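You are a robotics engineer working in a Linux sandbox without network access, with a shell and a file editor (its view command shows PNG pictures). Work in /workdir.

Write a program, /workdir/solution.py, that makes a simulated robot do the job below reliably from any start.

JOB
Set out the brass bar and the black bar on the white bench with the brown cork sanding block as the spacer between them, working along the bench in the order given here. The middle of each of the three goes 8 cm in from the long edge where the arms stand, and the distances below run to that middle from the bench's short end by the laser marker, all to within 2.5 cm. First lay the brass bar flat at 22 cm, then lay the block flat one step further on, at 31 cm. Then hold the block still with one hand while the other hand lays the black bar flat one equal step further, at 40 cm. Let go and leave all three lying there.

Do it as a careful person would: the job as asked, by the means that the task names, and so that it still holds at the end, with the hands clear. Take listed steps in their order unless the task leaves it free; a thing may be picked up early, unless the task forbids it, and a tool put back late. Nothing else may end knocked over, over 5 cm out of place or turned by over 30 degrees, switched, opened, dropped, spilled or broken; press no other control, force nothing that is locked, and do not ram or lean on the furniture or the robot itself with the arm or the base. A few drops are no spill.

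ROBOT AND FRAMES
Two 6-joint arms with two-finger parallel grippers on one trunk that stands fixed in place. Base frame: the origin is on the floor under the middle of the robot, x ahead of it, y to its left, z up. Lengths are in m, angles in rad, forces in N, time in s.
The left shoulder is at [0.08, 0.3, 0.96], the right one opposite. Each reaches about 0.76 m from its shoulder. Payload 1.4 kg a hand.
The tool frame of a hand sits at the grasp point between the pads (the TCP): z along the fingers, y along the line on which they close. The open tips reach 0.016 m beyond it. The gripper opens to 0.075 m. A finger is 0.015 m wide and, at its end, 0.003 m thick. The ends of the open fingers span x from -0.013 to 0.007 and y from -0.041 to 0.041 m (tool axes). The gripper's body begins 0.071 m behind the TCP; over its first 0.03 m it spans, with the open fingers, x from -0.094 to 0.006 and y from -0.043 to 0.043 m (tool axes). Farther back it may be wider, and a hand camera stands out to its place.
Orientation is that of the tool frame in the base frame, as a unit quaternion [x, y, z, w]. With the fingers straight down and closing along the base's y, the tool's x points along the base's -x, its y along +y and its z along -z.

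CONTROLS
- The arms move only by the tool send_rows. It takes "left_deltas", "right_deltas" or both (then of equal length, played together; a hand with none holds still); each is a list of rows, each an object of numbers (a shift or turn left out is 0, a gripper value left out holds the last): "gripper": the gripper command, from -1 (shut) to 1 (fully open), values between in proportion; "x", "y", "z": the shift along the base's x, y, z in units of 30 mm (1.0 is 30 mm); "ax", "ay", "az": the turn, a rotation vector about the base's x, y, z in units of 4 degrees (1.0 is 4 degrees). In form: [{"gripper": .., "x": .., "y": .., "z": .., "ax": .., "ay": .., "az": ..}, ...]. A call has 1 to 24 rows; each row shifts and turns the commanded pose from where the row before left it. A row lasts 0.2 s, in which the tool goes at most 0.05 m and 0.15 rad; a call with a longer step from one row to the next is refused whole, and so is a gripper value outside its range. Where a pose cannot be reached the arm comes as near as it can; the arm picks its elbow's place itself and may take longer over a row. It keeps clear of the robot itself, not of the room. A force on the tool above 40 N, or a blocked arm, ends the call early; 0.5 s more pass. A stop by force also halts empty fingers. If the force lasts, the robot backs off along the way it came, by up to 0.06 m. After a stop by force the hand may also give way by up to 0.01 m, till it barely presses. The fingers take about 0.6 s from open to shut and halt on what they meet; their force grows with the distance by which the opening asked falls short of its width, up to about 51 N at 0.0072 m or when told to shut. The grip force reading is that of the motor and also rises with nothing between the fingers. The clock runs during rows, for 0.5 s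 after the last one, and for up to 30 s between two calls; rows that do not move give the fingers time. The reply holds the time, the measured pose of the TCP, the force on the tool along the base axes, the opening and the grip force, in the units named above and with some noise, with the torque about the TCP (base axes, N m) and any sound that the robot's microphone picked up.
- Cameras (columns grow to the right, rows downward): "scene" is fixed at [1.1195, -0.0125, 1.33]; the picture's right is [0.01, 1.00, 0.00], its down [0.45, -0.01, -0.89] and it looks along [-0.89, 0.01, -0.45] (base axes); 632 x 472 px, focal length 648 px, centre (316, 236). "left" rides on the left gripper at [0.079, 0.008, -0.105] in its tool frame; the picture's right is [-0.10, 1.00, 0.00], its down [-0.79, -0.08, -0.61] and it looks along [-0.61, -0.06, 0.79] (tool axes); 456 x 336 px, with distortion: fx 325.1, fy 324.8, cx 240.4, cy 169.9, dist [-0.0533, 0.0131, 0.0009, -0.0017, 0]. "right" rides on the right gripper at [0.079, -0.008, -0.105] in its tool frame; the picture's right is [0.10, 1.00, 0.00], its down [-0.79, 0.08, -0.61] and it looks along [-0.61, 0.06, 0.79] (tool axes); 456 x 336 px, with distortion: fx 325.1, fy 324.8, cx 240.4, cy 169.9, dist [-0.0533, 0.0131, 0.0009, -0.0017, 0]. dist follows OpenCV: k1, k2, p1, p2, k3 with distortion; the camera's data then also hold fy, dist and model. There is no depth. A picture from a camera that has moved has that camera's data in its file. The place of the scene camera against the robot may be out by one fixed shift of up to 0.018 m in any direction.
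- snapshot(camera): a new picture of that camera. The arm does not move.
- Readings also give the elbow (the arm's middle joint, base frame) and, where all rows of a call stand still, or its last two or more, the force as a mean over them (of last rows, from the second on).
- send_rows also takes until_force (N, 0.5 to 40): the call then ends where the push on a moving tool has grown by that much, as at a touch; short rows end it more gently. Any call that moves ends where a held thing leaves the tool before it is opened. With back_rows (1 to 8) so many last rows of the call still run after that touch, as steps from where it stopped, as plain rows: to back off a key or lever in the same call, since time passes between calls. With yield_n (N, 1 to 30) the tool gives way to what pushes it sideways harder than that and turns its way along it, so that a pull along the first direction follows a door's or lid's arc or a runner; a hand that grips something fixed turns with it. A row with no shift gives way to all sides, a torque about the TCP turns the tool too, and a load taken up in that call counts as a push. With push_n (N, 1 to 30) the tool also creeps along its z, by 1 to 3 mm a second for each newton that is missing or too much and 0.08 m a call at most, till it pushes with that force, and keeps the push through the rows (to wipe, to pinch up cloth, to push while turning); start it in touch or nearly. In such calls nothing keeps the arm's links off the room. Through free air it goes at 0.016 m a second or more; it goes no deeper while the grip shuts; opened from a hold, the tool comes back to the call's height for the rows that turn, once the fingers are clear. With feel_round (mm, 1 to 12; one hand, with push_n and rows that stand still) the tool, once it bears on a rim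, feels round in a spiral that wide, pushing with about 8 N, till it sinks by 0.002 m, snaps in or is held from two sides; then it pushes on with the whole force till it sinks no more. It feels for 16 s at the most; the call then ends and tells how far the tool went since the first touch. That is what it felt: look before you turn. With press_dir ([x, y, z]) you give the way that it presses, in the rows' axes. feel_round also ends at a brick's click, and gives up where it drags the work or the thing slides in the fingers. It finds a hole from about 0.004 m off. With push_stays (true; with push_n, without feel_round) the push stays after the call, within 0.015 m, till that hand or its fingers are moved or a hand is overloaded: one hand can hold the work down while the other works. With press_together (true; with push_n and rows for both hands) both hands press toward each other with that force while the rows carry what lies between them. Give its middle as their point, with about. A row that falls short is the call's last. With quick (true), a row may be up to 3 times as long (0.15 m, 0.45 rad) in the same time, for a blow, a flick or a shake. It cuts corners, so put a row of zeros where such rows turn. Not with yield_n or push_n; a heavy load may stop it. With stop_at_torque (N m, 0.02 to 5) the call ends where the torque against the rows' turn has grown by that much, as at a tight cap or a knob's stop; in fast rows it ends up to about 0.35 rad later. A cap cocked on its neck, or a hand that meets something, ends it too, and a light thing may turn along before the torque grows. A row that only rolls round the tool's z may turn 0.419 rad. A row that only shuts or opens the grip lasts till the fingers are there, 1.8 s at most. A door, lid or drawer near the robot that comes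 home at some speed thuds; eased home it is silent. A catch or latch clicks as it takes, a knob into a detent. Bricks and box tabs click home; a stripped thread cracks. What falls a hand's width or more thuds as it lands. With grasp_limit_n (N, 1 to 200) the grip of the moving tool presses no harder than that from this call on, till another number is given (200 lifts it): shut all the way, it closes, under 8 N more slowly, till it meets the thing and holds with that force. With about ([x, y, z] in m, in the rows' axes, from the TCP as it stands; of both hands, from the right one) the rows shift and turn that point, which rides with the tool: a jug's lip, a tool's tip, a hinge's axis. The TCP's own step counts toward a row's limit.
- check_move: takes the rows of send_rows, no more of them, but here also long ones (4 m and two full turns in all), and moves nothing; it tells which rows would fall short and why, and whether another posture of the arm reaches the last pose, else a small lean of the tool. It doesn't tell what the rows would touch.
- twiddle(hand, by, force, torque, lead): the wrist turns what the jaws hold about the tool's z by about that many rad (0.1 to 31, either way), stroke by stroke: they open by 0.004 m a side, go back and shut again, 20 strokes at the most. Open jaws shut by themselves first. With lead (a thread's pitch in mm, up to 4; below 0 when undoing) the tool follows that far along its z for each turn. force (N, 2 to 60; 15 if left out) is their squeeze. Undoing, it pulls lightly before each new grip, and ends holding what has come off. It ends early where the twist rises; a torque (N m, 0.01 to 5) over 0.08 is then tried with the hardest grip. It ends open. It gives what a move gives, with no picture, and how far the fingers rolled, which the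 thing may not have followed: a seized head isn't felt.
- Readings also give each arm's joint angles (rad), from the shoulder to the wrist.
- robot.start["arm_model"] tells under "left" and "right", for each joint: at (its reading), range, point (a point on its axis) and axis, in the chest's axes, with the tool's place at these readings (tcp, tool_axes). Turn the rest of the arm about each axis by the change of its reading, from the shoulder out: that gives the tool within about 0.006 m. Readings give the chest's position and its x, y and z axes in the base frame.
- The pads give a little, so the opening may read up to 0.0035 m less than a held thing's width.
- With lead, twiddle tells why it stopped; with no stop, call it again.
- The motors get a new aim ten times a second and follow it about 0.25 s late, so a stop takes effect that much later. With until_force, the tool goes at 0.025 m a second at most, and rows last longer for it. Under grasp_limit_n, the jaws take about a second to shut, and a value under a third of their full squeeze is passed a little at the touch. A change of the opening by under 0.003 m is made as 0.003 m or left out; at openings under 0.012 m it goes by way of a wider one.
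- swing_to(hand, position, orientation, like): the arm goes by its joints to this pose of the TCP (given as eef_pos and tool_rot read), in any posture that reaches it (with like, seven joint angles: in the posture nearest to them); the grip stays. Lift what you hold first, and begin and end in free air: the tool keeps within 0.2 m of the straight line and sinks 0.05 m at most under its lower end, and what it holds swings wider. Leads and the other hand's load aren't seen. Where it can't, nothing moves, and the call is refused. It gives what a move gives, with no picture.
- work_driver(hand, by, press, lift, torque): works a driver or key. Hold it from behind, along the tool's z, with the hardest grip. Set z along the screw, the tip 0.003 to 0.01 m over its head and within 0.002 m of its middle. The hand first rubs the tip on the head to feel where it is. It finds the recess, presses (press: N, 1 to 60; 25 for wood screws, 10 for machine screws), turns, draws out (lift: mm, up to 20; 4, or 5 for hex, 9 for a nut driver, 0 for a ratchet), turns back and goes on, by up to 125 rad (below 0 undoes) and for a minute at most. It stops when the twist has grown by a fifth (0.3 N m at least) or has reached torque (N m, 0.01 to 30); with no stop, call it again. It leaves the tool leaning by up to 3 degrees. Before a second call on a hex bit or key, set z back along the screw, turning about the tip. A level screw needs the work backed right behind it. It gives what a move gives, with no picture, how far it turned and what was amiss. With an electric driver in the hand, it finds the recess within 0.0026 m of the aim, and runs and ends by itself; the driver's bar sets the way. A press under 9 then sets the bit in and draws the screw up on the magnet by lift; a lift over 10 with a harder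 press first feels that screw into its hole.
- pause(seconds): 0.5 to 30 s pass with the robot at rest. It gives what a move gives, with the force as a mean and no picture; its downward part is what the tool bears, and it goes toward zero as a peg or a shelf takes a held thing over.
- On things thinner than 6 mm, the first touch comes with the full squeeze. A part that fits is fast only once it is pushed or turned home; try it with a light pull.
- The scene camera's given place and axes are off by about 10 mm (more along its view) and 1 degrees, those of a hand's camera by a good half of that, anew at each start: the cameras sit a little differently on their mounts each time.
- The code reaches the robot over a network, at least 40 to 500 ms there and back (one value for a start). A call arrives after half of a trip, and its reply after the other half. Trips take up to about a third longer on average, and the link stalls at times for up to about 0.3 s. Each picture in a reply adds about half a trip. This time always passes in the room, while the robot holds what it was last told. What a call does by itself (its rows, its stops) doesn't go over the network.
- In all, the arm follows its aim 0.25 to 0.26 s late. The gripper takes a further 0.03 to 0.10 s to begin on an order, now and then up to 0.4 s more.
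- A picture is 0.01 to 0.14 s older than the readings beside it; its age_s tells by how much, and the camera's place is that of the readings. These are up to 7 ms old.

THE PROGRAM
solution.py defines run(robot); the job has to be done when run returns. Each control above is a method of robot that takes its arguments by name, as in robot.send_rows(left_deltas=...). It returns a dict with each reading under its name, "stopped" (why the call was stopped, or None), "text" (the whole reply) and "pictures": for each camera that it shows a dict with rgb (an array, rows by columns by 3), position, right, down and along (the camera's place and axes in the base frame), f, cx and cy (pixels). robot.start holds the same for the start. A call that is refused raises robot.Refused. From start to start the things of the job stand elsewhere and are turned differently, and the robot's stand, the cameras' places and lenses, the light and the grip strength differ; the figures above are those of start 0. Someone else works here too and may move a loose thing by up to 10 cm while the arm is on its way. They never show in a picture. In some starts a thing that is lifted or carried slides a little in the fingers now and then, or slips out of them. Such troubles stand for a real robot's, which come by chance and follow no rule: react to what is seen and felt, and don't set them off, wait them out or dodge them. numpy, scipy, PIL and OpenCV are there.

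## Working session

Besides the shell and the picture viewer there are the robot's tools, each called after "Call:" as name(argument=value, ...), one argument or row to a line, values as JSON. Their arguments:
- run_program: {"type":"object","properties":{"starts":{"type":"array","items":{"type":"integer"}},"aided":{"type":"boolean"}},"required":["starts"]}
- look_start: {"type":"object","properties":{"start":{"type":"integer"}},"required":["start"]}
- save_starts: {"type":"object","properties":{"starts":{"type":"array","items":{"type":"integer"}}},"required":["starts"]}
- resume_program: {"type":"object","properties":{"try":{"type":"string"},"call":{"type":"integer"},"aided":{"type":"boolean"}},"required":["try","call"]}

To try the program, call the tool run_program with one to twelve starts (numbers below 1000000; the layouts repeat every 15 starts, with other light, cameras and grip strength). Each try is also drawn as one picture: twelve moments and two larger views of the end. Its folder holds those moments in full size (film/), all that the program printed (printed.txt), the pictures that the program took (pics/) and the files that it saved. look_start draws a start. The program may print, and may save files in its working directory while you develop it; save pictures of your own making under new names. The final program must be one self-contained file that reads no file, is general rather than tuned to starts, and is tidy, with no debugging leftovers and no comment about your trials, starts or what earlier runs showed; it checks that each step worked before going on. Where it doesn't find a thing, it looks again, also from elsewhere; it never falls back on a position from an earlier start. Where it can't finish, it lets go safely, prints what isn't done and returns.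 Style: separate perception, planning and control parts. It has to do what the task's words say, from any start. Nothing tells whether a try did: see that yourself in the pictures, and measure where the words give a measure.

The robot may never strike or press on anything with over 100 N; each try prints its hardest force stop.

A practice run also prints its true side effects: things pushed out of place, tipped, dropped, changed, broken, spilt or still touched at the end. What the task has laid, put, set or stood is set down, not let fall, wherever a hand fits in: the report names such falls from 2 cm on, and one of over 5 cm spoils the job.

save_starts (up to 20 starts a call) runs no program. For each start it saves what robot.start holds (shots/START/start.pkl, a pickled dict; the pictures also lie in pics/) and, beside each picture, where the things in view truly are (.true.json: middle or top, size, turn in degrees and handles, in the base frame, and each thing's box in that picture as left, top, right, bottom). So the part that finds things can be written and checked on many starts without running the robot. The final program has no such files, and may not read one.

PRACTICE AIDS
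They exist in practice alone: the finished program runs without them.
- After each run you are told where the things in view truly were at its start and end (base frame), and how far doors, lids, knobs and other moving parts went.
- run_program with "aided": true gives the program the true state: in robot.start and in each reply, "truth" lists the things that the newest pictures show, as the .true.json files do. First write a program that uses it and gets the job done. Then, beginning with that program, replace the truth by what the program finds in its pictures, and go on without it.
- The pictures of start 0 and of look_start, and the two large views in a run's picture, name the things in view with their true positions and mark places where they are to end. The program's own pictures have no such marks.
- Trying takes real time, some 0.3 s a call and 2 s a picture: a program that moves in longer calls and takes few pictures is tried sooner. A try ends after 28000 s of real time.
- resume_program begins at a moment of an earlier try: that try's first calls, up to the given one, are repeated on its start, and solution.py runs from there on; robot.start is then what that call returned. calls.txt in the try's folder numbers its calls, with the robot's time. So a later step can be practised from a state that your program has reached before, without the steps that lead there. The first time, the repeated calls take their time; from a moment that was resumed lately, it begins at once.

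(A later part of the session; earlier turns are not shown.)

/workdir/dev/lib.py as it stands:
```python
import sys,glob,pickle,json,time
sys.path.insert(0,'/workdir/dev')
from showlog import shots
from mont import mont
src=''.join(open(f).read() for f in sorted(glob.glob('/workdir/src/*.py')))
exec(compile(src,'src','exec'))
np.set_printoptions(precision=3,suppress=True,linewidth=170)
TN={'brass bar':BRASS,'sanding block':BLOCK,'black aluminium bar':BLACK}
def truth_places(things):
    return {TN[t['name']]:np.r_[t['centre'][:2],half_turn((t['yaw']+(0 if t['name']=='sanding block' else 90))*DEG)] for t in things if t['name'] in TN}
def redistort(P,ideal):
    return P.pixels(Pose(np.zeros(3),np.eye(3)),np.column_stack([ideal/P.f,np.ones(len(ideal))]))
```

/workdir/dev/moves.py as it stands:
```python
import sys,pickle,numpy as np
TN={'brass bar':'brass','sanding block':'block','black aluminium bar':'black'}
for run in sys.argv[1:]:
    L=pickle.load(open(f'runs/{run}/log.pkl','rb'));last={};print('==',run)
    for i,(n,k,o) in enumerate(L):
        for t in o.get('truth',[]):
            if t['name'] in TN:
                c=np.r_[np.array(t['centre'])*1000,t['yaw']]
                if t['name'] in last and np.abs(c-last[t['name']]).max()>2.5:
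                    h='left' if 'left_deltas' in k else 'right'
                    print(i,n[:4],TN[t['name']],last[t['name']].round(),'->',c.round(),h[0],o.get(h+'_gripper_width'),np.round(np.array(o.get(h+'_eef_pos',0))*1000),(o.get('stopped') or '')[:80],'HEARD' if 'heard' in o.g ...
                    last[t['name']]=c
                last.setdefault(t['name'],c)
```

```bash
cd /workdir; cat src/10_pictures.py
```

```text
# ======================================================================== perception: one picture

def sample(image, uv):
    """The image's values at the pixel positions uv (..., 2); NaN outside of it."""
    flat = uv.reshape(1, -1, 2) if uv.ndim == 2 else uv
    values = cv2.remap(image, flat.astype(np.float32), None, cv2.INTER_LINEAR,
                       borderMode=cv2.BORDER_CONSTANT, borderValue=float("nan"))
    return values.reshape(uv.shape[:-1])


def disc(radius):
    return cv2.getStructuringElement(cv2.MORPH_ELLIPSE, (2 * radius + 1, 2 * radius + 1))


def blobs(mask, least_area):
    count, labels, stats, _ = cv2.connectedComponentsWithStats(mask.astype(np.uint8))
    return [labels == i for i in range(1, count) if stats[i, cv2.CC_STAT_AREA] >= least_area]


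class Picture:
    """A picture, balanced to the white of the bench, and what can be read from it alone.

    Points found in it are given as 'ideal' pixels: free of distortion, from the lens's centre.
    """

    def __init__(self, camera, data):
        self.camera = camera
        self.f = float(data["f"])
        self.K = np.array([[self.f, 0, data["cx"] - 0.5], [0, data.get("fy", self.f), data["cy"] - 0.5], [0, 0, 1]])
        self.dist = np.array(data.get("dist", np.zeros(5)), float)
        axes = np.column_stack([data["right"], data["down"], data["along"]])
        self.given = Pose(np.array(data["position"], float), nearest_rotation(axes))
        colour = cv2.GaussianBlur(self._balanced(np.asarray(data["rgb"], np.float32)), (0, 0), 0.7)
        self.red, self.green, self.blue = cv2.split(colour)
        self.light = colour.mean(axis=2)
        self.warmth = (self.red - self.blue) / (self.red + 0.05)
        paler_in_glare = np.interp(self.light, (0.72, 0.88), (0.17, 0.08))
        self.warm = (self.warmth > paler_in_glare) & (self.red > 0.92 * self.green)
        self.fingers = self._finger_mask() if camera in HANDS else np.zeros(self.light.shape, bool)
        blocked = cv2.dilate((self.warm | self.fingers).astype(np.uint8), disc(1)) > 0
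        self.bare = ((self.light > 0.42) & ~blocked).astype(np.float32)

    @staticmethod
    def _balanced(rgb):
        """The picture over the bench's white; a burnt-out channel counts as the pixel's brightest."""
        top = rgb.max(axis=2)
        level = np.percentile(rgb.mean(axis=2), 85)
        grey = (top < 250) & (rgb.min(axis=2) > 0.78 * top) & (top > 0.8 * level)
        tint = np.median(rgb[grey], axis=0) if grey.sum() > 200 else np.ones(3, np.float32)
        balanced = rgb / (tint / tint.mean() * level)
        return np.where(rgb > 245, balanced.max(axis=2, keepdims=True), balanced).astype(np.float32)

    def _finger_mask(self):
        dark = (self.light < 0.45) & (np.abs(self.warmth) < 0.17)
        dark = cv2.morphologyEx(dark.astype(np.uint8), cv2.MORPH_OPEN, disc(1))
        mask = np.zeros(dark.shape, bool)
        for blob in blobs(dark, 3000):
            if blob[-40:].any():
                mask |= blob
        return mask

    def ideal(self, uv):
        uv = np.asarray(uv, float).reshape(-1, 1, 2)
        return cv2.undistortPoints(uv, self.K, self.dist).reshape(-1, 2) * self.f

    def project(self, pose, points):
        """Ideal pixels of points in the base frame, seen from a camera at pose."""
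        local = (points - pose.p) @ pose.R
        return self.f * local[..., :2] / np.maximum(local[..., 2:], 1e-3)

    def pixels(self, pose, points):
        """Real pixels of points in the base frame; far outside for those out of view."""
        xy = np.clip(self.project(pose, points) / self.f, -2.0, 2.0)
        x, y = xy[..., 0], xy[..., 1]
        k1, k2, p1, p2, k3 = self.dist
        r2 = x * x + y * y
        radial = 1 + r2 * (k1 + r2 * (k2 + r2 * k3))
        u = x * radial + 2 * p1 * x * y + p2 * (r2 + 2 * x * x)
        v = y * radial + p1 * (r2 + 2 * y * y) + 2 * p2 * x * y
        return np.stack([u * self.K[0, 0] + self.K[0, 2], v * self.K[1, 1] + self.K[1, 2]], axis=-1)

    def on_plane(self, pose, ideal, z):
        """Where the rays of ideal pixels meet the level plane at height z."""
        rays = np.column_stack([ideal / self.f, np.ones(len(ideal))]) @ pose.R.T
        return pose.p + rays * ((z - pose.p[2]) / np.minimum(rays[:, 2], -0.02))[:, None]

    def patches(self):
        """(name, mask, contrast image) for each patch that has the colour of one of the things."""
        found = []
        warm = cv2.morphologyEx(self.warm.astype(np.uint8), cv2.MORPH_CLOSE, disc(1))
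        weight = self.warm & (self.red < 0.98 * self.red.max())
        rise = cv2.GaussianBlur((self.red - self.green) * weight, (0, 0), 1.2)
        span = cv2.GaussianBlur((self.red - self.blue) * weight, (0, 0), 1.2)
        orange = rise / np.maximum(span, 1e-4)
        for blob in blobs(warm, 40):
            hue = np.median(orange[blob])
            if hue < 0.42:
                found.append((BRASS, blob, self.warmth))
            if 0.36 < hue < 0.65:
                yellow = blobs(blob & (orange < hue - 0.08) & (span > 0.05), 40)
                found += [(BRASS, part, self.warmth) for part in yellow]
                cork = blob & ~np.any(yellow, axis=0) if yellow else blob
                cork = cv2.morphologyEx(cork.astype(np.uint8), cv2.MORPH_OPEN, disc(2))
                found += [(BLOCK, part, self.warmth) for part in blobs(cork, 300)]
        around = cv2.morphologyEx(self.light, cv2.MORPH_CLOSE, np.ones((71, 71), np.uint8))
        grey = np.abs(self.warmth) < 0.22
        for ratio in (0.6, 0.4):
            dark = grey & (self.light < np.maximum(ratio * around, 0.33))
            found += [(BLACK, blob, -self.light) for blob in blobs(dark, 40)
                      if blob.sum() < 12000 and np.percentile(self.light[blob], 15) < 0.4
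                      and np.median(around[blob]) > 0.55 and not self.fingers[blob].any()]
        return found

    def outline(self, mask, contrast):
        """Ideal pixels on the patch's rim where bare bench lies beside it, and their share of the rim."""
        rim = max(cv2.findContours(mask.astype(np.uint8), cv2.RETR_EXTERNAL, cv2.CHAIN_APPROX_NONE)[0], key=len)
        rim = rim[:, 0].astype(float)
        along = np.roll(rim, -3, axis=0) - np.roll(rim, 3, axis=0)
        out = np.column_stack([-along[:, 1], along[:, 0]]) / (np.linalg.norm(along, axis=1)[:, None] + 1e-9)
        keep = slice(None, None, max(1, len(rim) // 70))
        rim, out = rim[keep], out[keep]
        steps = np.arange(-3.0, 3.01, 0.5)
        profile = sample(contrast, rim[:, None] + out[:, None] * steps[:, None])
        drop = np.nan_to_num(profile[:, :-1] - profile[:, 1:])
        weight = np.maximum(drop - 0.5 * drop.max(axis=1, keepdims=True), 0) + 1e-9
        rim = rim + out * (weight @ (steps[:-1] + 0.25) / weight.sum(axis=1))[:, None]
        free = (sample(self.bare, rim + 3.5 * out) > 0.9) & (sample(self.bare, rim + 5.0 * out) > 0.9)
        return self.ideal(rim[free]) if free.any() else np.empty((0, 2)), free.mean()

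    def surroundings(self, mask):
        """How light it is just outside of the patch."""
        mask = mask.astype(np.uint8)
        return np.median(self.light[cv2.dilate(mask, disc(5)) > cv2.dilate(mask, disc(2))])

    def rim_distances(self, pose, body, outline):
        """How many pixels each point of the outline lies outside of the body's silhouette."""
        points = self.project(pose, body)
        hull = points[cv2.convexHull(points.astype(np.float32), clockwise=False, returnPoints=False)[:, 0]]
        sides = np.roll(hull, -1, axis=0) - hull
        out = np.column_stack([sides[:, 1], -sides[:, 0]]) / (np.linalg.norm(sides, axis=1)[:, None] + 1e-12)
        return (outline @ out.T - (hull * out).sum(axis=1)).max(axis=1)

    def areas(self, pose, body):
        """The area of the body's silhouette in pixels: in all, and within the picture."""
        height, width = self.light.shape
        frame = self.ideal([(0, 0), (width, 0), (width, height), (0, height)]).astype(np.float32)
        hull = cv2.convexHull(self.project(pose, body).astype(np.float32))
        return max(cv2.contourArea(hull), 1.0), max(cv2.intersectConvexConvex(hull, frame)[0], 1.0)

    def fingertips(self, guesses):
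        """Ideal pixels of the two fingers' ends near the guessed pixels, or None if one is unclear."""
        tips = []
        for u, v in np.round(guesses).astype(int):
            window = np.zeros(self.fingers.shape, bool)
            window[max(v - 65, 0):v + 65, max(u - 65, 0):u + 65] = True
            rows, cols = np.nonzero(self.fingers & window)
            if len(rows) < 30 or rows.min() <= v - 65:
                return None
            end = rows <= rows.min() + 2
            if np.ptp(cols[end]) > 14:
                return None
            tips.append((cols[end].mean(), rows.min() - 0.5))
        return self.ideal(tips)

    def bench_edge(self, pose, start, along, outward, length, search):
        """Ideal pixels on the innermost straight drop in brightness near a guessed edge of the top.

        The guess runs from start over length along the top; search is how far off it may be.
        """
        a = np.arange(0.0, length, 0.006)
        b = np.arange(-search, search, 0.001)
        grid = self.pixels(pose, start + a[:, None, None] * along + b[None, :, None] * outward)
        way = np.gradient(grid, axis=1)
        side = np.gradient(grid, axis=0)
        across = np.stack([side[..., 1], -side[..., 0]], axis=-1)
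        across *= np.sign((across * way).sum(axis=-1, keepdims=True))
        across /= np.linalg.norm(across, axis=-1, keepdims=True) + 1e-9
        log_light = np.log(self.light + 0.02)
        drop = np.nan_to_num(sample(log_light, grid - 1.5 * across) - sample(log_light, grid + 1.5 * across))
        things = cv2.dilate((self.warm | self.fingers).astype(np.uint8), disc(5)).astype(np.float32)
        usable = (sample(self.light, grid - 4 * across) > 0.62) & (sample(things, grid) < 0.01)
        peak = drop >= cv2.dilate(drop, np.ones((1, 7), np.uint8))
        i, j = np.nonzero(usable & peak & (drop > 0.045))
        if len(i) < 10:
            return None
        middle = a[i].mean()
        slopes = np.tan(np.arange(-14, 14.1, 0.5) * DEG)
        offsets = b[j] - slopes[:, None] * (a[i] - middle)
        votes = np.array([np.histogram(row, np.r_[b, search])[0] for row in offsets], np.float32)
        votes = cv2.boxFilter(votes, -1, (4, 1), normalize=False)
        slope = np.unravel_index(votes.argmax(), votes.shape)[0]
        if votes.max() < 10:
            return None
        near = slice(max(slope - 3, 0), slope + 4)
        first = np.argmax(votes[near].max(axis=0) >= max(10, 0.5 * votes.max()))
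        patch = votes[near, first:first + 5]
        row, col = np.unravel_index(patch.argmax(), patch.shape)
        on_line = np.abs(offsets[near][row] - b[first + col]) < 0.0028
        return self.ideal(grid[i[on_line], j[on_line]])


def gauss_newton(residuals, start, steps, rounds=12):
    """Least squares with outliers weighted down; returns the solution and its residuals."""
    x = np.array(start, float)
    for _ in range(rounds):
        r = residuals(x)
        J = np.column_stack([(residuals(x + h) - r) / h.sum() for h in np.diag(steps)])
        w = 1 / (1 + (r / max(1.5, 2 * np.median(np.abs(r)))) ** 2)
        move = np.linalg.solve((J.T * w) @ J + np.diag(1e-6 / np.square(steps)), -(J.T * w) @ r)
        x += move
        if np.all(np.abs(move) < steps):
            break
    return x, residuals(x)


Sighting = namedtuple("Sighting", "outline place whole expected misfit")


def fit_patch(picture, pose, z, name, mask, contrast, believed, could_lie):
    """Fit the thing's shape to a patch; a Sighting, or None if the patch isn't that thing.

    A sighting is whole if enough of the thing is seen to fix its place by itself.  Away from where
    the thing is believed to lie, a patch has to fit closely or stand out, as shadows and gaps don't.
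    """
    outline, share = picture.outline(mask, contrast)
    if len(outline) < 12 or share < 0.3:
        return None
    ground = picture.on_plane(pose, outline, z + SIZE[name][2] / 2)[:, :2]
    middle = ground.mean(axis=0)
    long_way = np.linalg.svd(ground - middle, full_matrices=False)[2][0]
    if not could_lie(middle) or not 0.3 < np.ptp(ground @ long_way) / SIZE[name][0] < 4.0:
        return None
    slack = 0.08 * (pose.p[2] - z)

    def residuals(x):
        return np.r_[picture.rim_distances(pose, body_at(name, x, z + x[3]), outline), 2 * x[3] / slack]

    yaw = np.arctan2(long_way[1], long_way[0])
    guesses = [] if believed is None else [believed]
    guesses += [[*middle, yaw + extra] for extra in ((0, 60 * DEG, -60 * DEG) if name == BLOCK else (0,))]
    fits = [gauss_newton(residuals, [*guess, 0], np.array([1e-4, 1e-4, 2e-3, 1e-4])) for guess in guesses]
    x, r = min(fits, key=lambda fit: round(np.abs(fit[1]).mean(), 1))
    area, in_view = picture.areas(pose, body_at(name, x, z + x[3]))
    filled = mask.sum() / in_view
    misfit = np.percentile(np.abs(r[:-1]), 75) / (0.9 + 0.022 * np.sqrt(in_view))
    if misfit > 1 or abs(x[3]) > 3.5 * slack or not (0.3 if share < 0.97 else 0.75) < filled < 1.7:
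        return None
    ray = np.r_[x[:2], z + x[3]] - pose.p
    xy = (pose.p + ray * (z - pose.p[2]) / ray[2])[:2]
    misfit += abs(x[3]) / slack / 8
    close_fit = misfit < 0.45
    whole = mask.sum() > 0.8 * area and share > (0.45 if close_fit else 0.85)
    expected = believed is not None and np.linalg.norm(xy - believed[:2]) < 0.04
    stands_out = share > 0.55 and misfit < 0.65 and (name == BLOCK or picture.surroundings(mask) > 0.6)
    if expected or stands_out or whole and close_fit:
        return Sighting(outline, np.r_[xy, half_turn(x[2])], whole, expected, misfit)
    return None


def sight_things(picture, pose, z, believed, could_lie):
    """The most credible sighting of each thing in believed (name -> place or None)."""
    found = {name: [] for name in believed}
    for name, mask, contrast in picture.patches():
        sighting = name in found and fit_patch(picture, pose, z, name, mask, contrast, believed[name], could_lie)
        if sighting:
            found[name].append(sighting)
    return {name: max(sightings, key=lambda sighting: (sighting.whole, sighting.expected, -sighting.misfit))
            for name, sightings in found.items() if sightings}
```

```bash
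cd /workdir; cat src/20_world.py
```

```text
# ======================================================================== perception: the estimate

LONG_EDGE, SHORT_END = "long edge", "short end"
SHADED_RIM = {LONG_EDGE: 0.0, SHORT_END: 0.004}  # how far inside each rounded edge the top starts to darken
CONFLICT = 22.0
POSE_PARTS = ("joints", "tool", "mount", "play")


def pose_spread(shift, angle):
    return np.array([shift] * 3 + [angle] * 3)


def read_pose(reading, hand):
    return Pose(np.array(reading[hand + "_eef_pos"], float),
                Rotation.from_quat(reading[hand + "_tool_rot"]).as_matrix())


class World:
    """One Gaussian estimate of the bench, the things, and the errors of the arms and cameras.

    The bench is its corner at the laser marker's end (the robot's left), its yaw and its height.
    An arm errs by fixed offsets of its joints, its tool and its camera's mount, and by some play
    that is new in each picture.  Each picture refines all of these together.
    """

    def __init__(self, start):
        chest = np.array(start["chest position"], float)
        self.arms = {hand: Kinematics(start["arm_model"][hand], chest) for hand in HANDS}
        self.mounts = {hand: compose(invert(read_pose(start, hand)), Picture(hand, start["pictures"][hand]).given)
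                       for hand in HANDS}
        self.spread = {"bench": np.array([0.2, 0.2, 3 * DEG, 0.01]), "scene": pose_spread(0.015, 1.0 * DEG)}
        self.spread.update({name: np.array([0.06, 0.06, 30 * DEG]) for name in SIZE})
        for hand in HANDS:
            self.spread.update({(hand, "joints"): np.full(6, 2.5 * DEG),
                                (hand, "tool"): pose_spread(0.003, 0.7 * DEG),
                                (hand, "mount"): pose_spread(0.008, 0.6 * DEG),
                                (hand, "play"): pose_spread(0.0015, 0.45 * DEG)})
        ends = np.cumsum([len(spread) for spread in self.spread.values()])
        self.at = {part: np.arange(end - len(self.spread[part]), end) for part, end in zip(self.spread, ends)}
        self.x = np.zeros(ends[-1])
        self.P = np.diag(np.concatenate(list(self.spread.values())) ** 2)
        self.x[self.at["bench"]] = [*(read_pose(start, "left").p[:2] + 0.04), 0.0, BENCH_HEIGHT]
        for hand in HANDS:
            self._tie_joint_offsets(hand)
        self.known = set()
        self.held = set()
        self.hints = {}
        self.edges_seen = {LONG_EDGE: 0, SHORT_END: 0}
        self.tips_seen = {hand: [] for hand in HANDS}
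        self.tips_known = set()
        self.pictures_taken = dict.fromkeys(HANDS + ("scene",), 0)
        self.cells = np.stack(np.meshgrid(np.arange(0.2, 0.9, 0.01), np.arange(-0.6, 0.6, 0.01)), -1).reshape(-1, 2)
        self.cell_is_bare = np.zeros(len(self.cells), bool)
        for hand in HANDS:
            self._absorb_fingertips(Picture(hand, start["pictures"][hand]), start[hand + "_gripper_width"])
        self.absorb(Picture("scene", start["pictures"]["scene"]), start)

    def _tie_joint_offsets(self, hand):
        """The joints' offsets turn the tool by degrees but shift it by millimetres only."""
        arm = self.arms[hand]
        working = Pose(arm.points[0] * [0, 0.7, 0] + [0.42, 0, 0.92], tool_axes(0, 15 * DEG))
        shift = self._levers(hand, arm.inverse(working))[:3] / 0.005
        block = np.ix_(self.at[hand, "joints"], self.at[hand, "joints"])
        self.P[block] = np.linalg.inv(np.linalg.inv(self.P[block]) + shift.T @ shift)

    # ---- the bench and the things

    @property
    def z(self):
        return self.x[self.at["bench"][3]]

    def on_bench(self, from_edge, from_end):
        """The place (x, y, yaw) at these distances from the long edge and the short end."""
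        x, y, yaw, _ = self.x[self.at["bench"]]
        return np.r_[([x, y, 0] + from_edge * heading(yaw) + from_end * heading(yaw - np.pi / 2))[:2], yaw]

    def distances(self, xy):
        """How far a point lies from the long edge and from the short end."""
        x, y, yaw, _ = self.x[self.at["bench"]]
        offset = np.asarray(xy)[..., :2] - [x, y]
        return offset @ heading(yaw)[:2], offset @ heading(yaw - np.pi / 2)[:2]

    def goal(self, name):
        return self.on_bench(FROM_EDGE, FROM_END[name])

    def place(self, name):
        x, y, yaw = self.x[self.at[name]]
        return np.array([x, y, half_turn(yaw)])

    def lying(self, but=None):
        return {name: self.place(name) for name in SIZE if name in self.known - self.held and name != but}

    def miss(self, name):
        return np.linalg.norm(self.place(name)[:2] - self.goal(name)[:2])

    def is_bare(self, name, place, margin):
        """Whether the bench was seen bare (or under the job's things) all over this footprint."""
        under = footprint_distance(name, place, self.cells) < margin
        return bool(self.cell_is_bare[under].all())

    def forget(self, part, value=0.0, spread=None):
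        self.x, self.P = self._loosened(self.x, self.P, part, value, spread)

    def forget_bench(self):
        self.forget("bench", self.x[self.at["bench"]])
        self.edges_seen = dict.fromkeys(self.edges_seen, 0)

    def suppose(self, name, place):
        """Take the thing to lie about there, until a picture tells more."""
        self.held.discard(name)
        self.known.add(name)
        self.forget(name, place, np.array([0.015, 0.015, 8 * DEG]))

    def _loosened(self, x, P, part, value, spread=None):
        x, P, at = x.copy(), P.copy(), self.at[part]
        x[at] = value
        P[at, :] = P[:, at] = 0.0
        P[at, at] = (self.spread[part] if spread is None else spread) ** 2
        return x, P

    # ---- the arms

    def _levers(self, hand, angles):
        tool, points, axes = self.arms[hand].forward(angles)
        return np.vstack([np.cross(axes, tool.p - points).T, axes.T])

    def _true_tool(self, x, hand, read, levers):
        tool = x[self.at[hand, "tool"]]
        shifted = nudged(read, levers @ x[self.at[hand, "joints"]] + x[self.at[hand, "play"]])
        return compose(shifted, Pose(tool[:3], turn(tool[3:])))

    def _mount(self, x, hand):
        return nudged(self.mounts[hand], x[self.at[hand, "mount"]])

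    def camera_on_tool(self, hand):
        return self._mount(self.x, hand).p

    def angles(self, reading, hand):
        return np.array(reading[hand + "_joint angles"], float)[self.arms[hand].used]

    def tool(self, reading, hand):
        """Where the tool truly is at this reading."""
        return self._true_tool(self.x, hand, read_pose(reading, hand), self._levers(hand, self.angles(reading, hand)))

    def reading_for(self, hand, pose):
        """What the readings have to show for the tool to be truly at pose."""
        levers = self._levers(hand, self.arms[hand].nearest(pose)[0])
        read = pose
        for _ in range(2):
            true = self._true_tool(self.x, hand, read, levers)
            read = nudged(read, np.r_[pose.p - true.p, turn_between(true.R, pose.R)])
        return read

    def bend(self, hand, pose):
        """How far the elbow is bent with the tool at pose; 0 where that is out of reach."""
        angles = self.arms[hand].inverse(self.reading_for(hand, pose))
        return 0.0 if angles is None else angles[ELBOW]

    def reaches(self, hand, pose):
        """Whether the pose is reached with a well bent elbow: a stretched arm strays from its readings."""
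        return self.bend(hand, pose) >= SAFE_BEND

    # ---- taking in a picture

    def absorb(self, picture, reading):
        """Refine the estimate by a picture; returns the things it confirms (name -> seen whole).

        The places of sightings that were too doubtful for that are left in hints.
        """
        camera = picture.camera
        if camera in HANDS:
            self.forget((camera, "play"))
            self._absorb_fingertips(picture, reading[camera + "_gripper_width"])
            read = compose(picture.given, invert(self.mounts[camera]))
            levers = self._levers(camera, self.angles(reading, camera))
            parts = [(camera, part) for part in POSE_PARTS]

            def view(x):
                return compose(self._true_tool(x, camera, read, levers), self._mount(x, camera))
        else:
            parts = ["scene"]

            def view(x):
                return nudged(picture.given, x[self.at["scene"]])

        believed = {name: self.place(name) if name in self.known else None for name in SIZE if name not in self.held}
        sightings = sight_things(picture, view(self.x), self.z, believed, self._could_lie)
        for name, sighting in sightings.items():
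            if name not in self.known and sighting.whole:
                self.forget(name, sighting.place)
                self.known.add(name)
        terms = {name: self._outline_term(picture, name, sighting.outline) for name, sighting in sightings.items()
                 if sighting.whole or sighting.expected}
        for edge in self.edges_seen:
            points = self._find_edge(picture, view(self.x), edge)
            if points is not None:
                terms[edge] = self._edge_term(picture, edge, points)
        used = self._fuse(view, terms, parts + ["bench"] + list(sightings), sightings)
        for edge in used & set(self.edges_seen):
            self.edges_seen[edge] += 1
        self.hints = {name: sighting.place for name, sighting in sightings.items() if name not in used}
        self.pictures_taken[camera] += 1
        self._map_bare(picture, view(self.x))
        return {name: sightings[name].whole for name in used & set(sightings)}

    def _could_lie(self, xy):
        from_edge, from_end = self.distances(xy)
        slack = 0.0 if all(self.edges_seen.values()) else 0.1
        return -slack < from_edge < 0.41 + slack and -slack < from_end < 0.8 + slack

    def _absorb_fingertips(self, picture, opening):
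        """Fix the camera's mount once two pictures agree on where the open fingers end."""
        hand = picture.camera
        if hand in self.tips_known or opening < FULL_OPENING - 0.002:
            return
        ends = np.array([[0.005, side * (opening / 2 + 0.00165), TIP_REACH] for side in (-1, 1)])
        tips = picture.fingertips(picture.pixels(self.mounts[hand], ends))
        if tips is None:
            return
        agreeing = [seen for seen in self.tips_seen[hand] if np.abs(seen - tips).max() < 2.5]
        self.tips_seen[hand].append(tips)
        if agreeing:
            tips = (tips + agreeing[-1]) / 2
            term = (lambda x, mount: (picture.project(mount, ends) - tips).ravel(), 1.2)
            _, self.x, self.P = self._solve(self.x, self.P, lambda x: self._mount(x, hand), [term], [(hand, "mount")])
            self.tips_known.add(hand)

    def _outline_term(self, picture, name, outline):
        def pixels(x, pose):
            return picture.rim_distances(pose, body_at(name, x[self.at[name]], x[self.at["bench"][3]]), outline)
        return pixels, np.sqrt(10 / len(outline)) / (0.8 + 0.004 * np.ptp(outline, axis=0).max())

    def _edge_line(self, x, edge):
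        """Where the edge's visible line starts at the corner, the way along it, and the way out from the top."""
        cx, cy, yaw, z = x[self.at["bench"]]
        inward, onward = heading(yaw), heading(yaw - np.pi / 2)
        along, outward = (onward, -inward) if edge == LONG_EDGE else (inward, -onward)
        return np.array([cx, cy, z]) - SHADED_RIM[edge] * outward, along, outward

    def _find_edge(self, picture, pose, edge):
        corner, along, outward = self._edge_line(self.x, edge)
        settled = self.edges_seen[edge] >= 2
        if not settled and picture.camera != "left":
            return None
        if picture.camera in HANDS and abs((corner - pose.p) @ outward) > 0.3:
            return None
        search = 0.14 if not settled else 0.03 if self.pictures_taken[picture.camera] >= 2 else 0.06
        length = 0.7 if edge == LONG_EDGE else 0.3
        return picture.bench_edge(pose, corner + 0.06 * along, along, outward, length, search)

    def _edge_term(self, picture, edge, points):
        def pixels(x, pose):
            corner, along, _ = self._edge_line(x, edge)
            normal = pose.R.T @ np.cross(corner - pose.p, along)
            return (points @ normal[:2] + picture.f * normal[2]) / np.linalg.norm(normal[:2])
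        return pixels, np.sqrt(4 / len(points)) / 1.5

    def _fuse(self, view, terms, parts, sightings):
        """Update by the terms.  One that conflicts is a thing that has moved, or else is left out."""
        prior = self.x, self.P
        best = self._solve(*prior, view, terms.values(), parts)
        doubtful = set(terms)
        while best[0] > CONFLICT and doubtful:
            options = []
            for label in doubtful:
                if label in sightings and sightings[label].whole:
                    start, kept = self._loosened(*prior, label, sightings[label].place), terms
                else:
                    start, kept = prior, {other: term for other, term in terms.items() if other != label}
                options.append((self._solve(*start, view, kept.values(), parts), label, start, kept))
            result, label, start, kept = min(options, key=lambda option: option[0][0])
            if result[0] > best[0] - CONFLICT:
                break
            best, prior, terms = result, start, kept
            doubtful.remove(label)
        _, self.x, self.P = best
        return set(terms)

    def _solve(self, x0, P, view, terms, parts):
        """Iterated Kalman update; each term is (pixel errors by state and view, their weight)."""
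        terms = list(terms)
        if not terms:
            return 0.0, x0, P
        free = np.concatenate([self.at[part] for part in parts])
        steps = np.concatenate([self.spread[part] for part in parts]).clip(max=0.03) * 0.01
        information = np.linalg.inv(P)

        def errors(x):
            pose = view(x)
            return [pixels(x, pose) for pixels, _ in terms]

        x = x0.copy()
        for _ in range(8):
            each = errors(x)
            weight = np.concatenate([w / np.sqrt(1 + (e / max(2.0, 3 * np.median(np.abs(e)))) ** 2)
                                     for e, (_, w) in zip(each, terms)])
            r = np.concatenate(each)
            H = np.zeros((len(r), len(x)))
            for i, step in zip(free, steps):
                probe = x.copy()
                probe[i] += step
                H[:, i] = (np.concatenate(errors(probe)) - r) / step * weight
            posterior = information + H.T @ H
            move = np.linalg.solve(posterior, -H.T @ (r * weight) - information @ (x - x0))
            x += move
            if move @ posterior @ move < 0.1:
                break
        cost = np.sum((np.concatenate(errors(x)) * weight) ** 2) + (x - x0) @ information @ (x - x0)
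        P = np.linalg.inv(posterior)
        return cost, x, (P + P.T) / 2

    def _map_bare(self, picture, pose):
        if self.pictures_taken[picture.camera] < 2:
            return
        pixels = picture.pixels(pose, np.column_stack([self.cells, np.full(len(self.cells), self.z)]))
        self.cell_is_bare |= (sample(picture.light, pixels) > 0.65) & (np.abs(sample(picture.warmth, pixels)) < 0.12)
        for name, place in self.lying().items():
            self.cell_is_bare |= footprint_distance(name, place, self.cells) < 0.012
```

```bash
cd /workdir; cat dev/harness.py dev/t16.py; ls runs | tail -30; cat runs/019_start319/printed.txt; cat runs/019_start326/printed.txt
```

```text
# ---------------- dev harness
import pickle as _pk
_run=run
class _Spy:
    def __init__(s,r): s._r=r;s.start=r.start;s.Refused=r.Refused;s.log=[('start',{},dict(r.start))];s.txt=open('trace.txt','w');s.last=r.start
    def __getattr__(s,name):
        def f(**k):
            o=getattr(s._r,name)(**k)
            s.log.append((name,k,{a:(dict((c,dict(p)) for c,p in b.items()) if a=='pictures' else b) for a,b in dict(o).items()}))
            import inspect
            who='/'.join(fr.function for fr in inspect.stack(0)[1:6][::-1] if fr.function not in('_send',))
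            if name=='send_rows':
                h='left' if 'left_deltas' in k else 'right';rows=k[h+'_deltas']
                d=np.array([sum(r.get(a,0) for r in rows) for a in 'xyz'])*30
                m=(np.array(o[h+'_eef_pos'])-s.last[h+'_eef_pos'])*1000
                t=_JOB[0].world.tool(o,h)
                print(len(s.log)-1,o['time_s'],who,h,'n',len(rows),'cmd',d.round(1),'got',m.round(1),'true',(t.p*1000).round(1),'lean %.0f'%(np.arccos(-t.R[2,2])/DEG),'F',o[h+'_wrist_force'],'w',o[h+'_gripper_width'],o[h+'_finger_force'],k.get('until_force',''),(o['stopped'] or '')[:90],file=s.txt,flush=True)
                s.last=o
            else: print(len(s.log)-1,who,k,file=s.txt,flush=True)
            return o
        return f
_JOB=[]
PROBE=False
def run(robot):
    np.set_printoptions(suppress=True)
    spy=_Spy(robot)
    i0=Job.__init__
    def init(self,r):_JOB.append(self);i0(self,r)
    Job.__init__=init
    l0=Hands.look
    TN={'brass bar':BRASS,'sanding block':BLOCK,'black aluminium bar':BLACK}
    def look(self,c):
        seen=l0(self,c);W=self.world
        T={TN[t['name']]:np.r_[t['centre'][:2],half_turn((t['yaw']+(0 if t['name']=='sanding block' else 90))*DEG)] for t in spy.log[-1][2].get('truth',[]) if t['name'] in TN}
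        print('      seen',(W.x[W.at['bench']]*[1000,1000,57.3,1000]).round(1),list(W.edges_seen.values()),' | '.join(f"{n[:5]}{int(seen[n])} {(W.place(n)*[1000,1000,57.3]).round()} e{((W.place(n)-T[n])*[1000,1000,57.3]).round() if n in T else ''}" for n in seen),'hints',list(W.hints),file=spy.txt,flush=True)
        return seen
    Hands.look=look
    r0=Job.release
    def release(self,hand):
        if PROBE and hand=='right' and len(self.in_hand)==2:
            for c in ('scene','left','right'):spy.snapshot(camera=c)
            o=robot.check_move(right_deltas=[{'y':0.1,'z':0.01}]*20)
            print('CHECK',o['text'][:600] if isinstance(o,dict) else o)
        r0(self,hand)
    Job.release=release
    s0=Job.say
    def say(self,t):s0(self,t);print('>>>',t,file=spy.txt,flush=True)
    Job.say=say
    try:_run(spy)
    finally:_pk.dump(spy.log,open('log.pkl','wb'))
exec(open('dev/lib.py').read())
run,want=sys.argv[1],[int(a) for a in sys.argv[2].split(',')]
ims=[]
for i,c,p,l,t in shots(run):
    if i in want:
        P=Picture(c,p)
        im=p['rgb'][:,:,::-1].copy();ov=im.copy()
        for name,mask,con in P.patches():
            o,share=P.outline(mask,con)
            r,cc=np.nonzero(mask)
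            print(i,name,mask.sum(),round(cc.mean()),round(r.mean()),len(o),round(share,2))
            col={BRASS:(0,255,255),BLOCK:(0,0,255),BLACK:(255,0,0)}[name]
            cv2.drawContours(ov,cv2.findContours(mask.astype(np.uint8),cv2.RETR_LIST,cv2.CHAIN_APPROX_NONE)[0],-1,col,1)
            if len(o):
                for u,v in redistort(P,o): cv2.circle(ov,(int(round(u)),int(round(v))),1,(0,255,0),-1)
        ims+=[im,ov]
cv2.imwrite('dev/v.png',mont(ims,2,float(sys.argv[3]) if len(sys.argv)>3 else 1.5))
016_start218
016_start219
016_start220
016_start221
017_start214
017_start215
018_start300
018_start301
018_start302
018_start303
018_start304
018_start305
018_start306
018_start307
018_start308
018_start309
018_start311
018_start312
019_start315
019_start316
019_start317
019_start318
019_start319
019_start320
019_start321
019_start322
019_start323
019_start324
019_start326
019_start329
SCEN black_by_block
[ 32.2 s] the brass bar is no longer under the hand
[ 72.0 s] the brass bar lies 22.2 cm from the end and 8.1 cm from the edge
SCEN gap -0 ang -18 along 4 side -1
[140.9 s] SCEN set
[144.8 s] looking for the black bar
[155.6 s] no clear way to take the black bar where it goes
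[167.1 s] moving the cork block aside
[202.5 s] the black bar had to be freed first
[209.6 s] the cork block has been moved to 30.6 cm from the end and 23.6 cm from the edge
[209.6 s] moving the black bar aside
[220.0 s] the black bar is no longer under the hand
[225.5 s] moving the black bar aside
[233.1 s] the black bar is no longer under the hand
[239.8 s] moving the black bar aside
[247.9 s] the black bar is no longer under the hand
[253.4 s] moving the black bar aside
[260.6 s] the black bar is no longer under the hand
[266.4 s] moving the black bar aside
[273.8 s] the black bar is no longer under the hand
[279.5 s] moving the black bar aside
[287.4 s] the black bar is no longer under the hand
[292.9 s] moving the black bar aside
[300.2 s] the black bar is no longer under the hand
[305.7 s] moving the black bar aside
[313.0 s] the black bar is no longer under the hand
[319.6 s] moving the black bar aside
[327.7 s] the black bar is no longer under the hand
[333.3 s] moving the black bar aside
[340.6 s] the black bar is no longer under the hand
[346.1 s] moving the black bar aside
[353.6 s] the black bar is no longer under the hand
[358.9 s] moving the black bar aside
[366.4 s] the black bar is no longer under the hand
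[371.9 s] moving the black bar aside
[379.3 s] the black bar is no longer under the hand
[379.3 s] giving up: too many setbacks
[384.9 s] done: the brass bar lies 22.2 cm from the end and 7.9 cm from the edge
[384.9 s] NOT DONE: the cork block
[384.9 s] NOT DONE: the black bar
SCEN black_by_block
[ 71.3 s] the brass bar lies 22.0 cm from the end and 8.3 cm from the edge
SCEN gap -0 ang -17 along -2 side -1
[153.2 s] SCEN set
[156.5 s] the brass bar has been moved to 22.8 cm from the end and 3.5 cm from the edge
[191.2 s] the brass bar lies 22.2 cm from the end and 8.5 cm from the edge
[198.3 s] no clear way to take the cork block where it goes
[203.6 s] moving the black bar aside
[203.6 s] no free place for the black bar
[203.6 s] moving the black bar aside
[203.6 s] no free place for the black bar
[203.6 s] moving the black bar aside
[203.6 s] no free place for the black bar
[203.6 s] moving the black bar aside
[203.6 s] no free place for the black bar
[203.6 s] moving the black bar aside
[203.6 s] no free place for the black bar
[203.6 s] moving the black bar aside
[203.6 s] no free place for the black bar
[203.6 s] moving the black bar aside
[203.6 s] no free place for the black bar
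[203.6 s] moving the black bar aside
[203.6 s] no free place for the black bar
[203.6 s] moving the black bar aside
[203.6 s] no free place for the black bar
[203.6 s] moving the black bar aside
[203.6 s] no free place for the black bar
[203.6 s] moving the black bar aside
[203.6 s] no free place for the black bar
[203.6 s] moving the black bar aside
[203.6 s] no free place for the black bar
[203.6 s] moving the black bar aside
[203.6 s] no free place for the black bar
[203.6 s] moving the black bar aside
[203.6 s] no free place for the black bar
[203.6 s] moving the black bar aside
[203.6 s] no free place for the black bar
[203.6 s] giving up: too many setbacks
[203.6 s] done: the brass bar lies 22.1 cm from the end and 8.3 cm from the edge
[203.6 s] NOT DONE: the cork block
[203.6 s] NOT DONE: the black bar
```

```bash
cd /workdir; export OMP_NUM_THREADS=1 OPENBLAS_NUM_THREADS=1; grep -n "moving the black bar aside" runs/019_start319/trace.txt | head -3; awk '/the cork block has been moved/{f=1} f{print; n++} n>50{exit}' runs/019_start319/trace.txt | cut -c1-260; python3 dev/moves.py 019_start326 | cut -c1-260
```

```text
188:>>> moving the black bar aside
203:>>> moving the black bar aside
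218:>>> moving the black bar aside
>>> the cork block has been moved to 30.6 cm from the end and 23.6 cm from the edge
>>> moving the black bar aside
143 213.7 make_way_for/rest/travel/move left n 12 cmd [-196.3  229.6    7.7] got [-192.9  225.8    3.6] true [303.3 296.6 997.6] lean 5 F [3.4, -1.2, 1.2] w 0.075 0.1  
144 217.2 look_at/look_from/travel/move right n 14 cmd [ 86.9 336.1 -50.2] got [ 84.  333.2 -46.3] true [382.5  37.  960.6] lean 34 F [0.5, -1.6, -0.2] w 0.075 0.2  
145 find/look_at/look_from/look/look {'camera': 'right'}
      seen [347.4 392.5   0.3 876.8] [21, 18] cork 1 [585.  87.   1.] e[-0.  6.  0.] | brass0 [427. 172.  -0.] e[-2.  5.  1.] | black1 [437.  36. -16.] e[-3.  4.  0.] hints []
146 park/transfer/pick_up/look/look {'camera': 'scene'}
      seen [347.4 392.6   0.3 876.4] [22, 19] cork 1 [585.  87.   1.] e[0. 6. 0.] | brass1 [427. 172.  -0.] e[-2.  5.  1.] | black1 [437.  36. -16.] e[-3.  4.  0.] hints []
147 220.0 transfer/pick_up/take/move right n 4 cmd [ 28.5   7.8 -35.3] got [ 31.6  10.3 -35.7] true [414.6  46.3 925.4] lean 45 F [-4.4, -9.0, -1.5] w 0.075 0.1  
148 transfer/pick_up/take/look/look {'camera': 'right'}
      seen [347.4 392.6   0.3 876.3] [22, 19] cork 0 [585.  88.   1.] e[0. 7. 0.] hints []
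>>> the black bar is no longer under the hand
149 221.8 free_hands/rest/travel/move right n 3 cmd [-17.    4.9  35.3] got [-17.    3.4  22. ] true [397.9  50.  947.9] lean 44 F [-1.8, -7.0, -3.4] w 0.075 0.0  
150 225.5 free_hands/rest/travel/move right n 15 cmd [-103.4 -345.7   54.9] got [-105.2 -342.5   62. ] true [ 298.2 -296.9 1008.3] lean 5 F [-4.7, -0.5, -4.4] w 0.075 0.1  
151 run/work/check_row/look/look {'camera': 'scene'}
      seen [347.4 392.7   0.3 876.4] [23, 20] cork 1 [585.  88.   1.] e[0. 7. 0.] | brass1 [427. 172.  -0.] e[-2.  5.  1.] | black1 [438.  37. -16.] e[-2.  5.  0.] hints []
>>> moving the black bar aside
152 230.4 look_at/look_from/travel/move right n 15 cmd [ 78.  348.  -53.5] got [ 78.5 345.4 -48.8] true [371.5  52.6 961. ] lean 42 F [-2.2, -6.2, -1.4] w 0.075 0.0  
153 find/look_at/look_from/look/look {'camera': 'right'}
      seen [347.2 393.    0.3 876. ] [23, 20] cork 1 [585.  88.   1.] e[-0.  7.  0.] | brass0 [427. 172.  -0.] e[-2.  5.  1.] | black1 [437.  37. -16.] e[-3.  5.  0.] hints []
154 park/transfer/pick_up/look/look {'camera': 'scene'}
      seen [347.3 393.1   0.3 875.8] [24, 21] cork 1 [585.  88.   1.] e[0. 7. 0.] | brass1 [427. 172.  -0.] e[-2.  5.  1.] | black1 [438.  37. -16.] e[-2.  5.  0.] hints []
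155 233.1 transfer/pick_up/take/move right n 3 cmd [ 40.3  -9.1 -34.6] got [ 38.6  -2.9 -29.8] true [409.9  50.2 930.1] lean 45 F [-0.3, 1.4, 2.3] w 0.075 0.0  
156 transfer/pick_up/take/look/look {'camera': 'right'}
      seen [347.2 393.1   0.3 875.9] [24, 21] cork 1 [585.  88.   1.] e[-0.  7.  0.] hints []
>>> the black bar is no longer under the hand
157 235.0 free_hands/rest/travel/move right n 3 cmd [-14.5   4.1  30.1] got [-13.1  -2.4  12.9] true [396.3  49.3 943.7] lean 45 F [1.2, 1.3, -1.8] w 0.075 0.1  
158 236.1 free_hands/rest/travel/move right n 2 cmd [-8.2  2.3 17.1] got [-7.6  4.4 19.2] true [388.7  53.7 962.9] lean 45 F [2.5, 4.5, -0.3] w 0.075 0.1  
159 239.8 free_hands/rest/travel/move right n 15 cmd [ -94.2 -349.5   39.1] got [ -94.2 -349.2   47.6] true [ 300.  -299.9 1009.3] lean 6 F [-2.8, 1.0, -3.0] w 0.075 0.1  
160 run/work/check_row/look/look {'camera': 'scene'}
      seen [347.2 393.1   0.3 875.9] [25, 22] cork 1 [585.  88.   1.] e[0. 7. 0.] | brass1 [427. 172.  -0.] e[-2.  5.  1.] | black1 [438.  37. -16.] e[-2.  5.  0.] hints []
>>> moving the black bar aside
161 244.9 look_at/look_from/travel/move right n 14 cmd [ 94.  331.3 -53.3] got [ 96.2 329.1 -52.5] true [391.9  33.7 956.5] lean 32 F [-3.3, -6.0, -2.0] w 0.075 0.1  
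162 find/look_at/look_from/look/look {'camera': 'right'}
      seen [347.3 393.2   0.3 875.8] [25, 22] cork 1 [585.  88.   1.] e[0. 7. 0.] | brass0 [427. 172.  -0.] e[-2.  5.  1.] | black1 [438.  37. -16.] e[-2.  5.  0.] hints []
163 park/transfer/pick_up/look/look {'camera': 'scene'}
      seen [347.3 393.3   0.3 875.6] [26, 23] cork 1 [585.  88.   1.] e[0. 7. 0.] | brass1 [427. 172.  -0.] e[-2.  5.  1.] | black1 [438.  37. -15.] e[-2.  5.  1.] hints []
164 247.9 transfer/pick_up/take/move right n 5 cmd [ 21.   12.1 -31.5] got [ 21.1  13.5 -29.5] true [412.1  45.4 927.6] lean 40 F [-3.0, -4.8, -1.1] w 0.075 0.1  
165 transfer/pick_up/take/look/look {'camera': 'right'}
      seen [347.3 393.3   0.3 875.6] [26, 23] cork 0 [585.  88.   1.] e[0. 7. 0.] hints []
>>> the black bar is no longer under the hand
166 249.7 free_hands/rest/travel/move right n 3 cmd [-15.7   4.5  32.5] got [-17.4   2.2  19.9] true [395.4  47.7 947.9] lean 39 F [0.9, -1.3, -2.1] w 0.075 0.1  
167 253.4 free_hands/rest/travel/move right n 15 cmd [-100.5 -343.6   53.2] got [-101.7 -341.4   60.8] true [ 298.8 -297.9 1008.1] lean 6 F [-1.6, 0.4, -2.5] w 0.075 0.1  
168 run/work/check_row/look/look {'camera': 'scene'}
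      seen [347.3 393.3   0.3 875.5] [27, 24] cork 1 [585.  88.   1.] e[0. 7. 0.] | brass1 [427. 172.  -0.] e[-2.  5.  1.] | black1 [438.  37. -15.] e[-2.  5.  1.] hints []
>>> moving the black bar aside
169 257.9 look_at/look_from/travel/move right n 14 cmd [ 91.8 333.6 -52.7] got [ 92.9 332.6 -49.9] true [387.4  39.  958.1] lean 34 F [-2.9, -5.3, -1.5] w 0.075 0.0  
170 find/look_at/look_from/look/look {'camera': 'right'}
      seen [347.3 393.4   0.3 875.5] [27, 24] cork 1 [585.  88.   1.] e[0. 7. 0.] | brass0 [427. 172.  -0.] e[-2.  5.  1.] | black1 [438.  37. -15.] e[-2.  5.  1.] hints []
171 park/transfer/pick_up/look/look {'camera': 'scene'}
      seen [347.3 393.5   0.3 875.4] [28, 25] cork 1 [585.  88.   1.] e[0. 7. 0.] | brass1 [427. 172.  -0.] e[-2.  5.  1.] | black1 [438.  37. -15.] e[-2.  5.  1.] hints []
== 019_start326
32 send brass [531. 296. 878. -90.] -> [527. 297. 886. -90.] l 0.0117 [527. 300. 901.]  
33 send brass [527. 297. 886. -90.] -> [530. 298. 893. -90.] l 0.0117 [530. 300. 908.]  
34 send brass [530. 298. 893. -90.] -> [485. 256. 907. -90.] l 0.0117 [484. 256. 921.]  
35 send brass [485. 256. 907. -90.] -> [483. 255. 901. -90.] l 0.0117 [482. 254. 916.]  
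36 send brass [483. 255. 901. -90.] -> [477. 171. 904. -90.] l 0.0117 [476. 171. 917.]  
37 send brass [477. 171. 904. -90.] -> [480. 170. 891. -90.] l 0.0117 [479. 170. 905.]  
38 send brass [480. 170. 891. -90.] -> [481. 169. 878. -90.] l 0.0117 [480. 170. 891.]  
60 send black [ 533. -214.  878.  -90.] -> [ 535. -213.  889.  -90.] r 0.0117 [ 522. -214.  901.]  
61 send black [ 535. -213.  889.  -90.] -> [ 534. -214.  903.  -90.] r 0.0117 [ 521. -214.  915.]  
62 send black [ 534. -214.  903.  -90.] -> [ 480.   29.  907. -106.] r 0.0117 [466.  33. 920.]  
63 send black [ 480.   29.  907. -106.] -> [ 480.   31.  898. -107.] r 0.0117 [466.  35. 912.]  
64 send black [ 480.   31.  898. -107.] -> [ 480.   34.  889. -107.] r 0.0117 [466.  39. 902.]  
65 send black [ 480.   34.  889. -107.] -> [ 483.   35.  878. -107.] r 0.0117 [469.  39. 891.]  
84 send block [589. 186. 890.   0.] -> [592. 185. 901.  -1.] l 0.0607 [597. 189. 931.]  
85 send brass [481. 169. 878. -90.] -> [ 434.  162.  878. -101.] l 0.0607 [491.  85. 930.]  
85 send block [592. 185. 901.  -1.] -> [488.  85. 901.   0.] l 0.0607 [491.  85. 930.]  
86 send block [488.  85. 901.   0.] -> [487.  82. 900.   0.] l 0.0607 [489.  82. 928.]  
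87 send block [487.  82. 900.   0.] -> [490.  81. 890.   0.] l 0.0607 [494.  80. 915.]  
89 send block [490.  81. 890.   0.] -> [486.  80. 892.   0.] l 0.0607 [491.  80. 917.]  
108 send brass [ 434.  162.  878. -101.] -> [ 433.  162.  889. -101.] l 0.0117 [433. 163. 903.]  
109 send brass [ 433.  162.  889. -101.] -> [ 435.  162.  900. -101.] l 0.0117 [435. 162. 915.]  
110 send brass [ 435.  162.  900. -101.] -> [479. 167. 907. -91.] l 0.0117 [479. 169. 920.]  
111 send brass [479. 167. 907. -91.] -> [479. 169. 901. -90.] l 0.0117 [480. 170. 915.]  
112 send brass [479. 169. 901. -90.] -> [480. 169. 889. -90.] l 0.0117 [480. 171. 902.]  
113 send brass [480. 169. 889. -90.] -> [481. 169. 878. -90.] l 0.0117 [481. 170. 892.]  
```

```bash
cd /workdir; export OMP_NUM_THREADS=1 OPENBLAS_NUM_THREADS=1; grep -E "^(7[5-9]|8[0-9]|9[0-3]) " -A1 runs/019_start326/trace.txt | cut -c1-260; ls runs/019_start326; python3 dev/t16.py 019_start319 148,156 1.5
```

```text
75 _force/transfer/pick_up/look/look {'camera': 'scene'}
      seen [402.  394.1   0.3 877.3] [11, 11] black1 [485.  38. -16.] e[4. 4. 1.] | brass1 [486. 174.   1.] e[4. 5. 1.] | cork 1 [594. 192.   0.] e[5. 6. 0.] hints []
76 123.4 transfer/pick_up/take/move left n 6 cmd [ 90.9  -2.7 -43.4] got [ 91.8  -7.8 -39.8] true [589.7 187.1 947.1] lean 36 F [-8.7, 1.4, -3.4] w 0.0748 0.1  
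77 transfer/pick_up/take/look/look {'camera': 'left'}
      seen [401.9 394.    0.3 877.2] [11, 11] cork 0 [594. 192.   0.] e[5. 6. 0.] hints []
78 125.6 transfer/pick_up/take/move left n 3 cmd [  3.6   7.5 -12.9] got [  3.4   8.9 -11.8] true [593.6 193.7 934.4] lean 35 F [-4.7, -0.5, -0.3] w 0.0748 0.0  
79 126.7 pick_up/take/settle/move left n 1 cmd [ 0.2 -1.4 -1.1] got [ 0.3 -0.3 -0.6] true [593.9 193.4 933.8] lean 35 F [-3.1, 1.4, -0.5] w 0.0748 0.0  
80 128.6 pick_up/take/lower/_push left n 5 cmd [ -0.2  -1.1 -27.5] got [  3.3  -1.3 -23.5] true [597.2 192.1 910.3] lean 35 F [-0.3, -1.4, 2.3] w 0.0748 0.0  
81 129.7 take/lower/_press/_push left n 1 cmd [ 0.  0. -5.] got [-0.2 -0.3 -5.2] true [597.  191.8 905.1] lean 35 F [-3.2, 1.0, 2.0] w 0.0748 0.0  
82 130.8 pick_up/take/ease/_push left n 1 cmd [0.  0.  3.8] got [-0.1  0.1  0.1] true [596.9 191.9 905.2] lean 35 F [-8.0, 1.6, -0.3] w 0.0748 0.0  
83 132.8 transfer/pick_up/take/shut left n 2 cmd [0 0 0] got [ 0.3 -0.3 -0.3] true [597.3 191.6 904.9] lean 35 F [-0.7, -0.2, 1.1] w 0.0609 59.9  
84 134.6 transfer/carry/move_level/move left n 3 cmd [ 3.8 -0.8 32.4] got [ 1.3 -0.6 28.4] true [598.4 191.  933.3] lean 35 F [-6.7, 1.1, -2.0] w 0.0607 57.9  
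85 138.2 transfer/carry/move_level/move left n 13 cmd [-111.9 -107.1    3.4] got [-106.1 -103.8   -0.7] true [493.4  87.4 933.4] lean 35 F [2.0, 0.2, -0.8] w 0.0607 59.9  
86 139.9 _force/transfer/set_down/move left n 4 cmd [ -5.9  -3.3 -18.8] got [-1.9 -3.1 -1.6] true [491.4  84.3 931.8] lean 37 F [6.6, -3.0, 6.5] w 0.0607 60.4  
87 142.1 transfer/set_down/lower/_push left n 6 cmd [ -4.1  -0.1 -30.2] got [  5.2  -1.5 -13.1] true [496.6  82.8 918.8] lean 38 F [1.3, 0.0, 8.9] w 0.0607 60.0  
88 143.2 set_down/lower/_press/_push left n 1 cmd [ 0.  0. -5.] got [ 0.3 -0.1 -0.4] true [496.8  82.7 918.4] lean 39 F [2.3, -2.4, 11.6] w 0.0607 60.4  
89 145.1 release/release/ease/_push left n 4 cmd [ 0.   0.  21.7] got [-3.5 -0.1  2.5] true [493.4  82.6 920.8] lean 37 F [-6.7, 3.9, 1.7] w 0.0607 60.1  
90 146.5 set_down/release/release/open left n 2 cmd [0 0 0] got [-10.6   0.   -9.1] true [483.1  82.7 911.5] lean 34 F [-2.3, 2.0, -0.4] w 0.0748 0.1  
91 148.5 release/release/move_level/move left n 5 cmd [-27.4  -1.7  38.9] got [-32.   -0.9  22. ] true [451.5  81.9 933.3] lean 31 F [1.0, 0.0, -1.4] w 0.0748 0.0  
92 150.1 release/release/move_level/move left n 3 cmd [ 9.1  0.8 23.5] got [ 7.9 -1.1 23.6] true [459.1  80.8 957.1] lean 34 F [1.8, -0.9, -0.9] w 0.0748 0.1  
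93 153.2 free_hands/rest/travel/move left n 11 cmd [-157.9  216.3   46.5] got [-153.5  214.6   55.2] true [ 304.3  298.  1010.5] lean 6 F [2.4, -1.4, 1.0] w 0.0748 0.1  
>>> SCEN set
calls.txt
film
film.png
log.pkl
pics
printed.txt
solution.py
trace.txt
148 brass bar 62 306 181 24 0.44
148 cork block 3490 326 150 51 0.71
148 brass bar 2767 44 159 60 0.76
148 cork block 417 13 195 50 0.53
148 black bar 695 243 47 125 1.0
148 black bar 157 331 128 47 0.51
148 black bar 58 16 141 30 0.48
148 black bar 80 450 225 8 0.24
148 black bar 404 241 43 84 0.99
148 black bar 58 86 152 24 0.57
148 black bar 184 31 174 36 0.45
148 black bar 127 247 193 34 0.81
156 brass bar 60 304 174 16 0.25
156 cork block 3560 317 144 64 0.71
156 brass bar 2679 43 156 61 0.77
156 cork block 423 13 193 73 0.72
156 black bar 587 233 43 137 1.0
156 black bar 158 325 122 48 0.5
156 black bar 61 16 140 30 0.47
156 black bar 257 450 221 15 0.21
156 black bar 311 231 40 80 1.0
156 black bar 41 305 121 39 0.49
156 black bar 53 85 148 24 0.55
156 black bar 181 31 171 35 0.45
156 black bar 125 246 189 41 0.98
```

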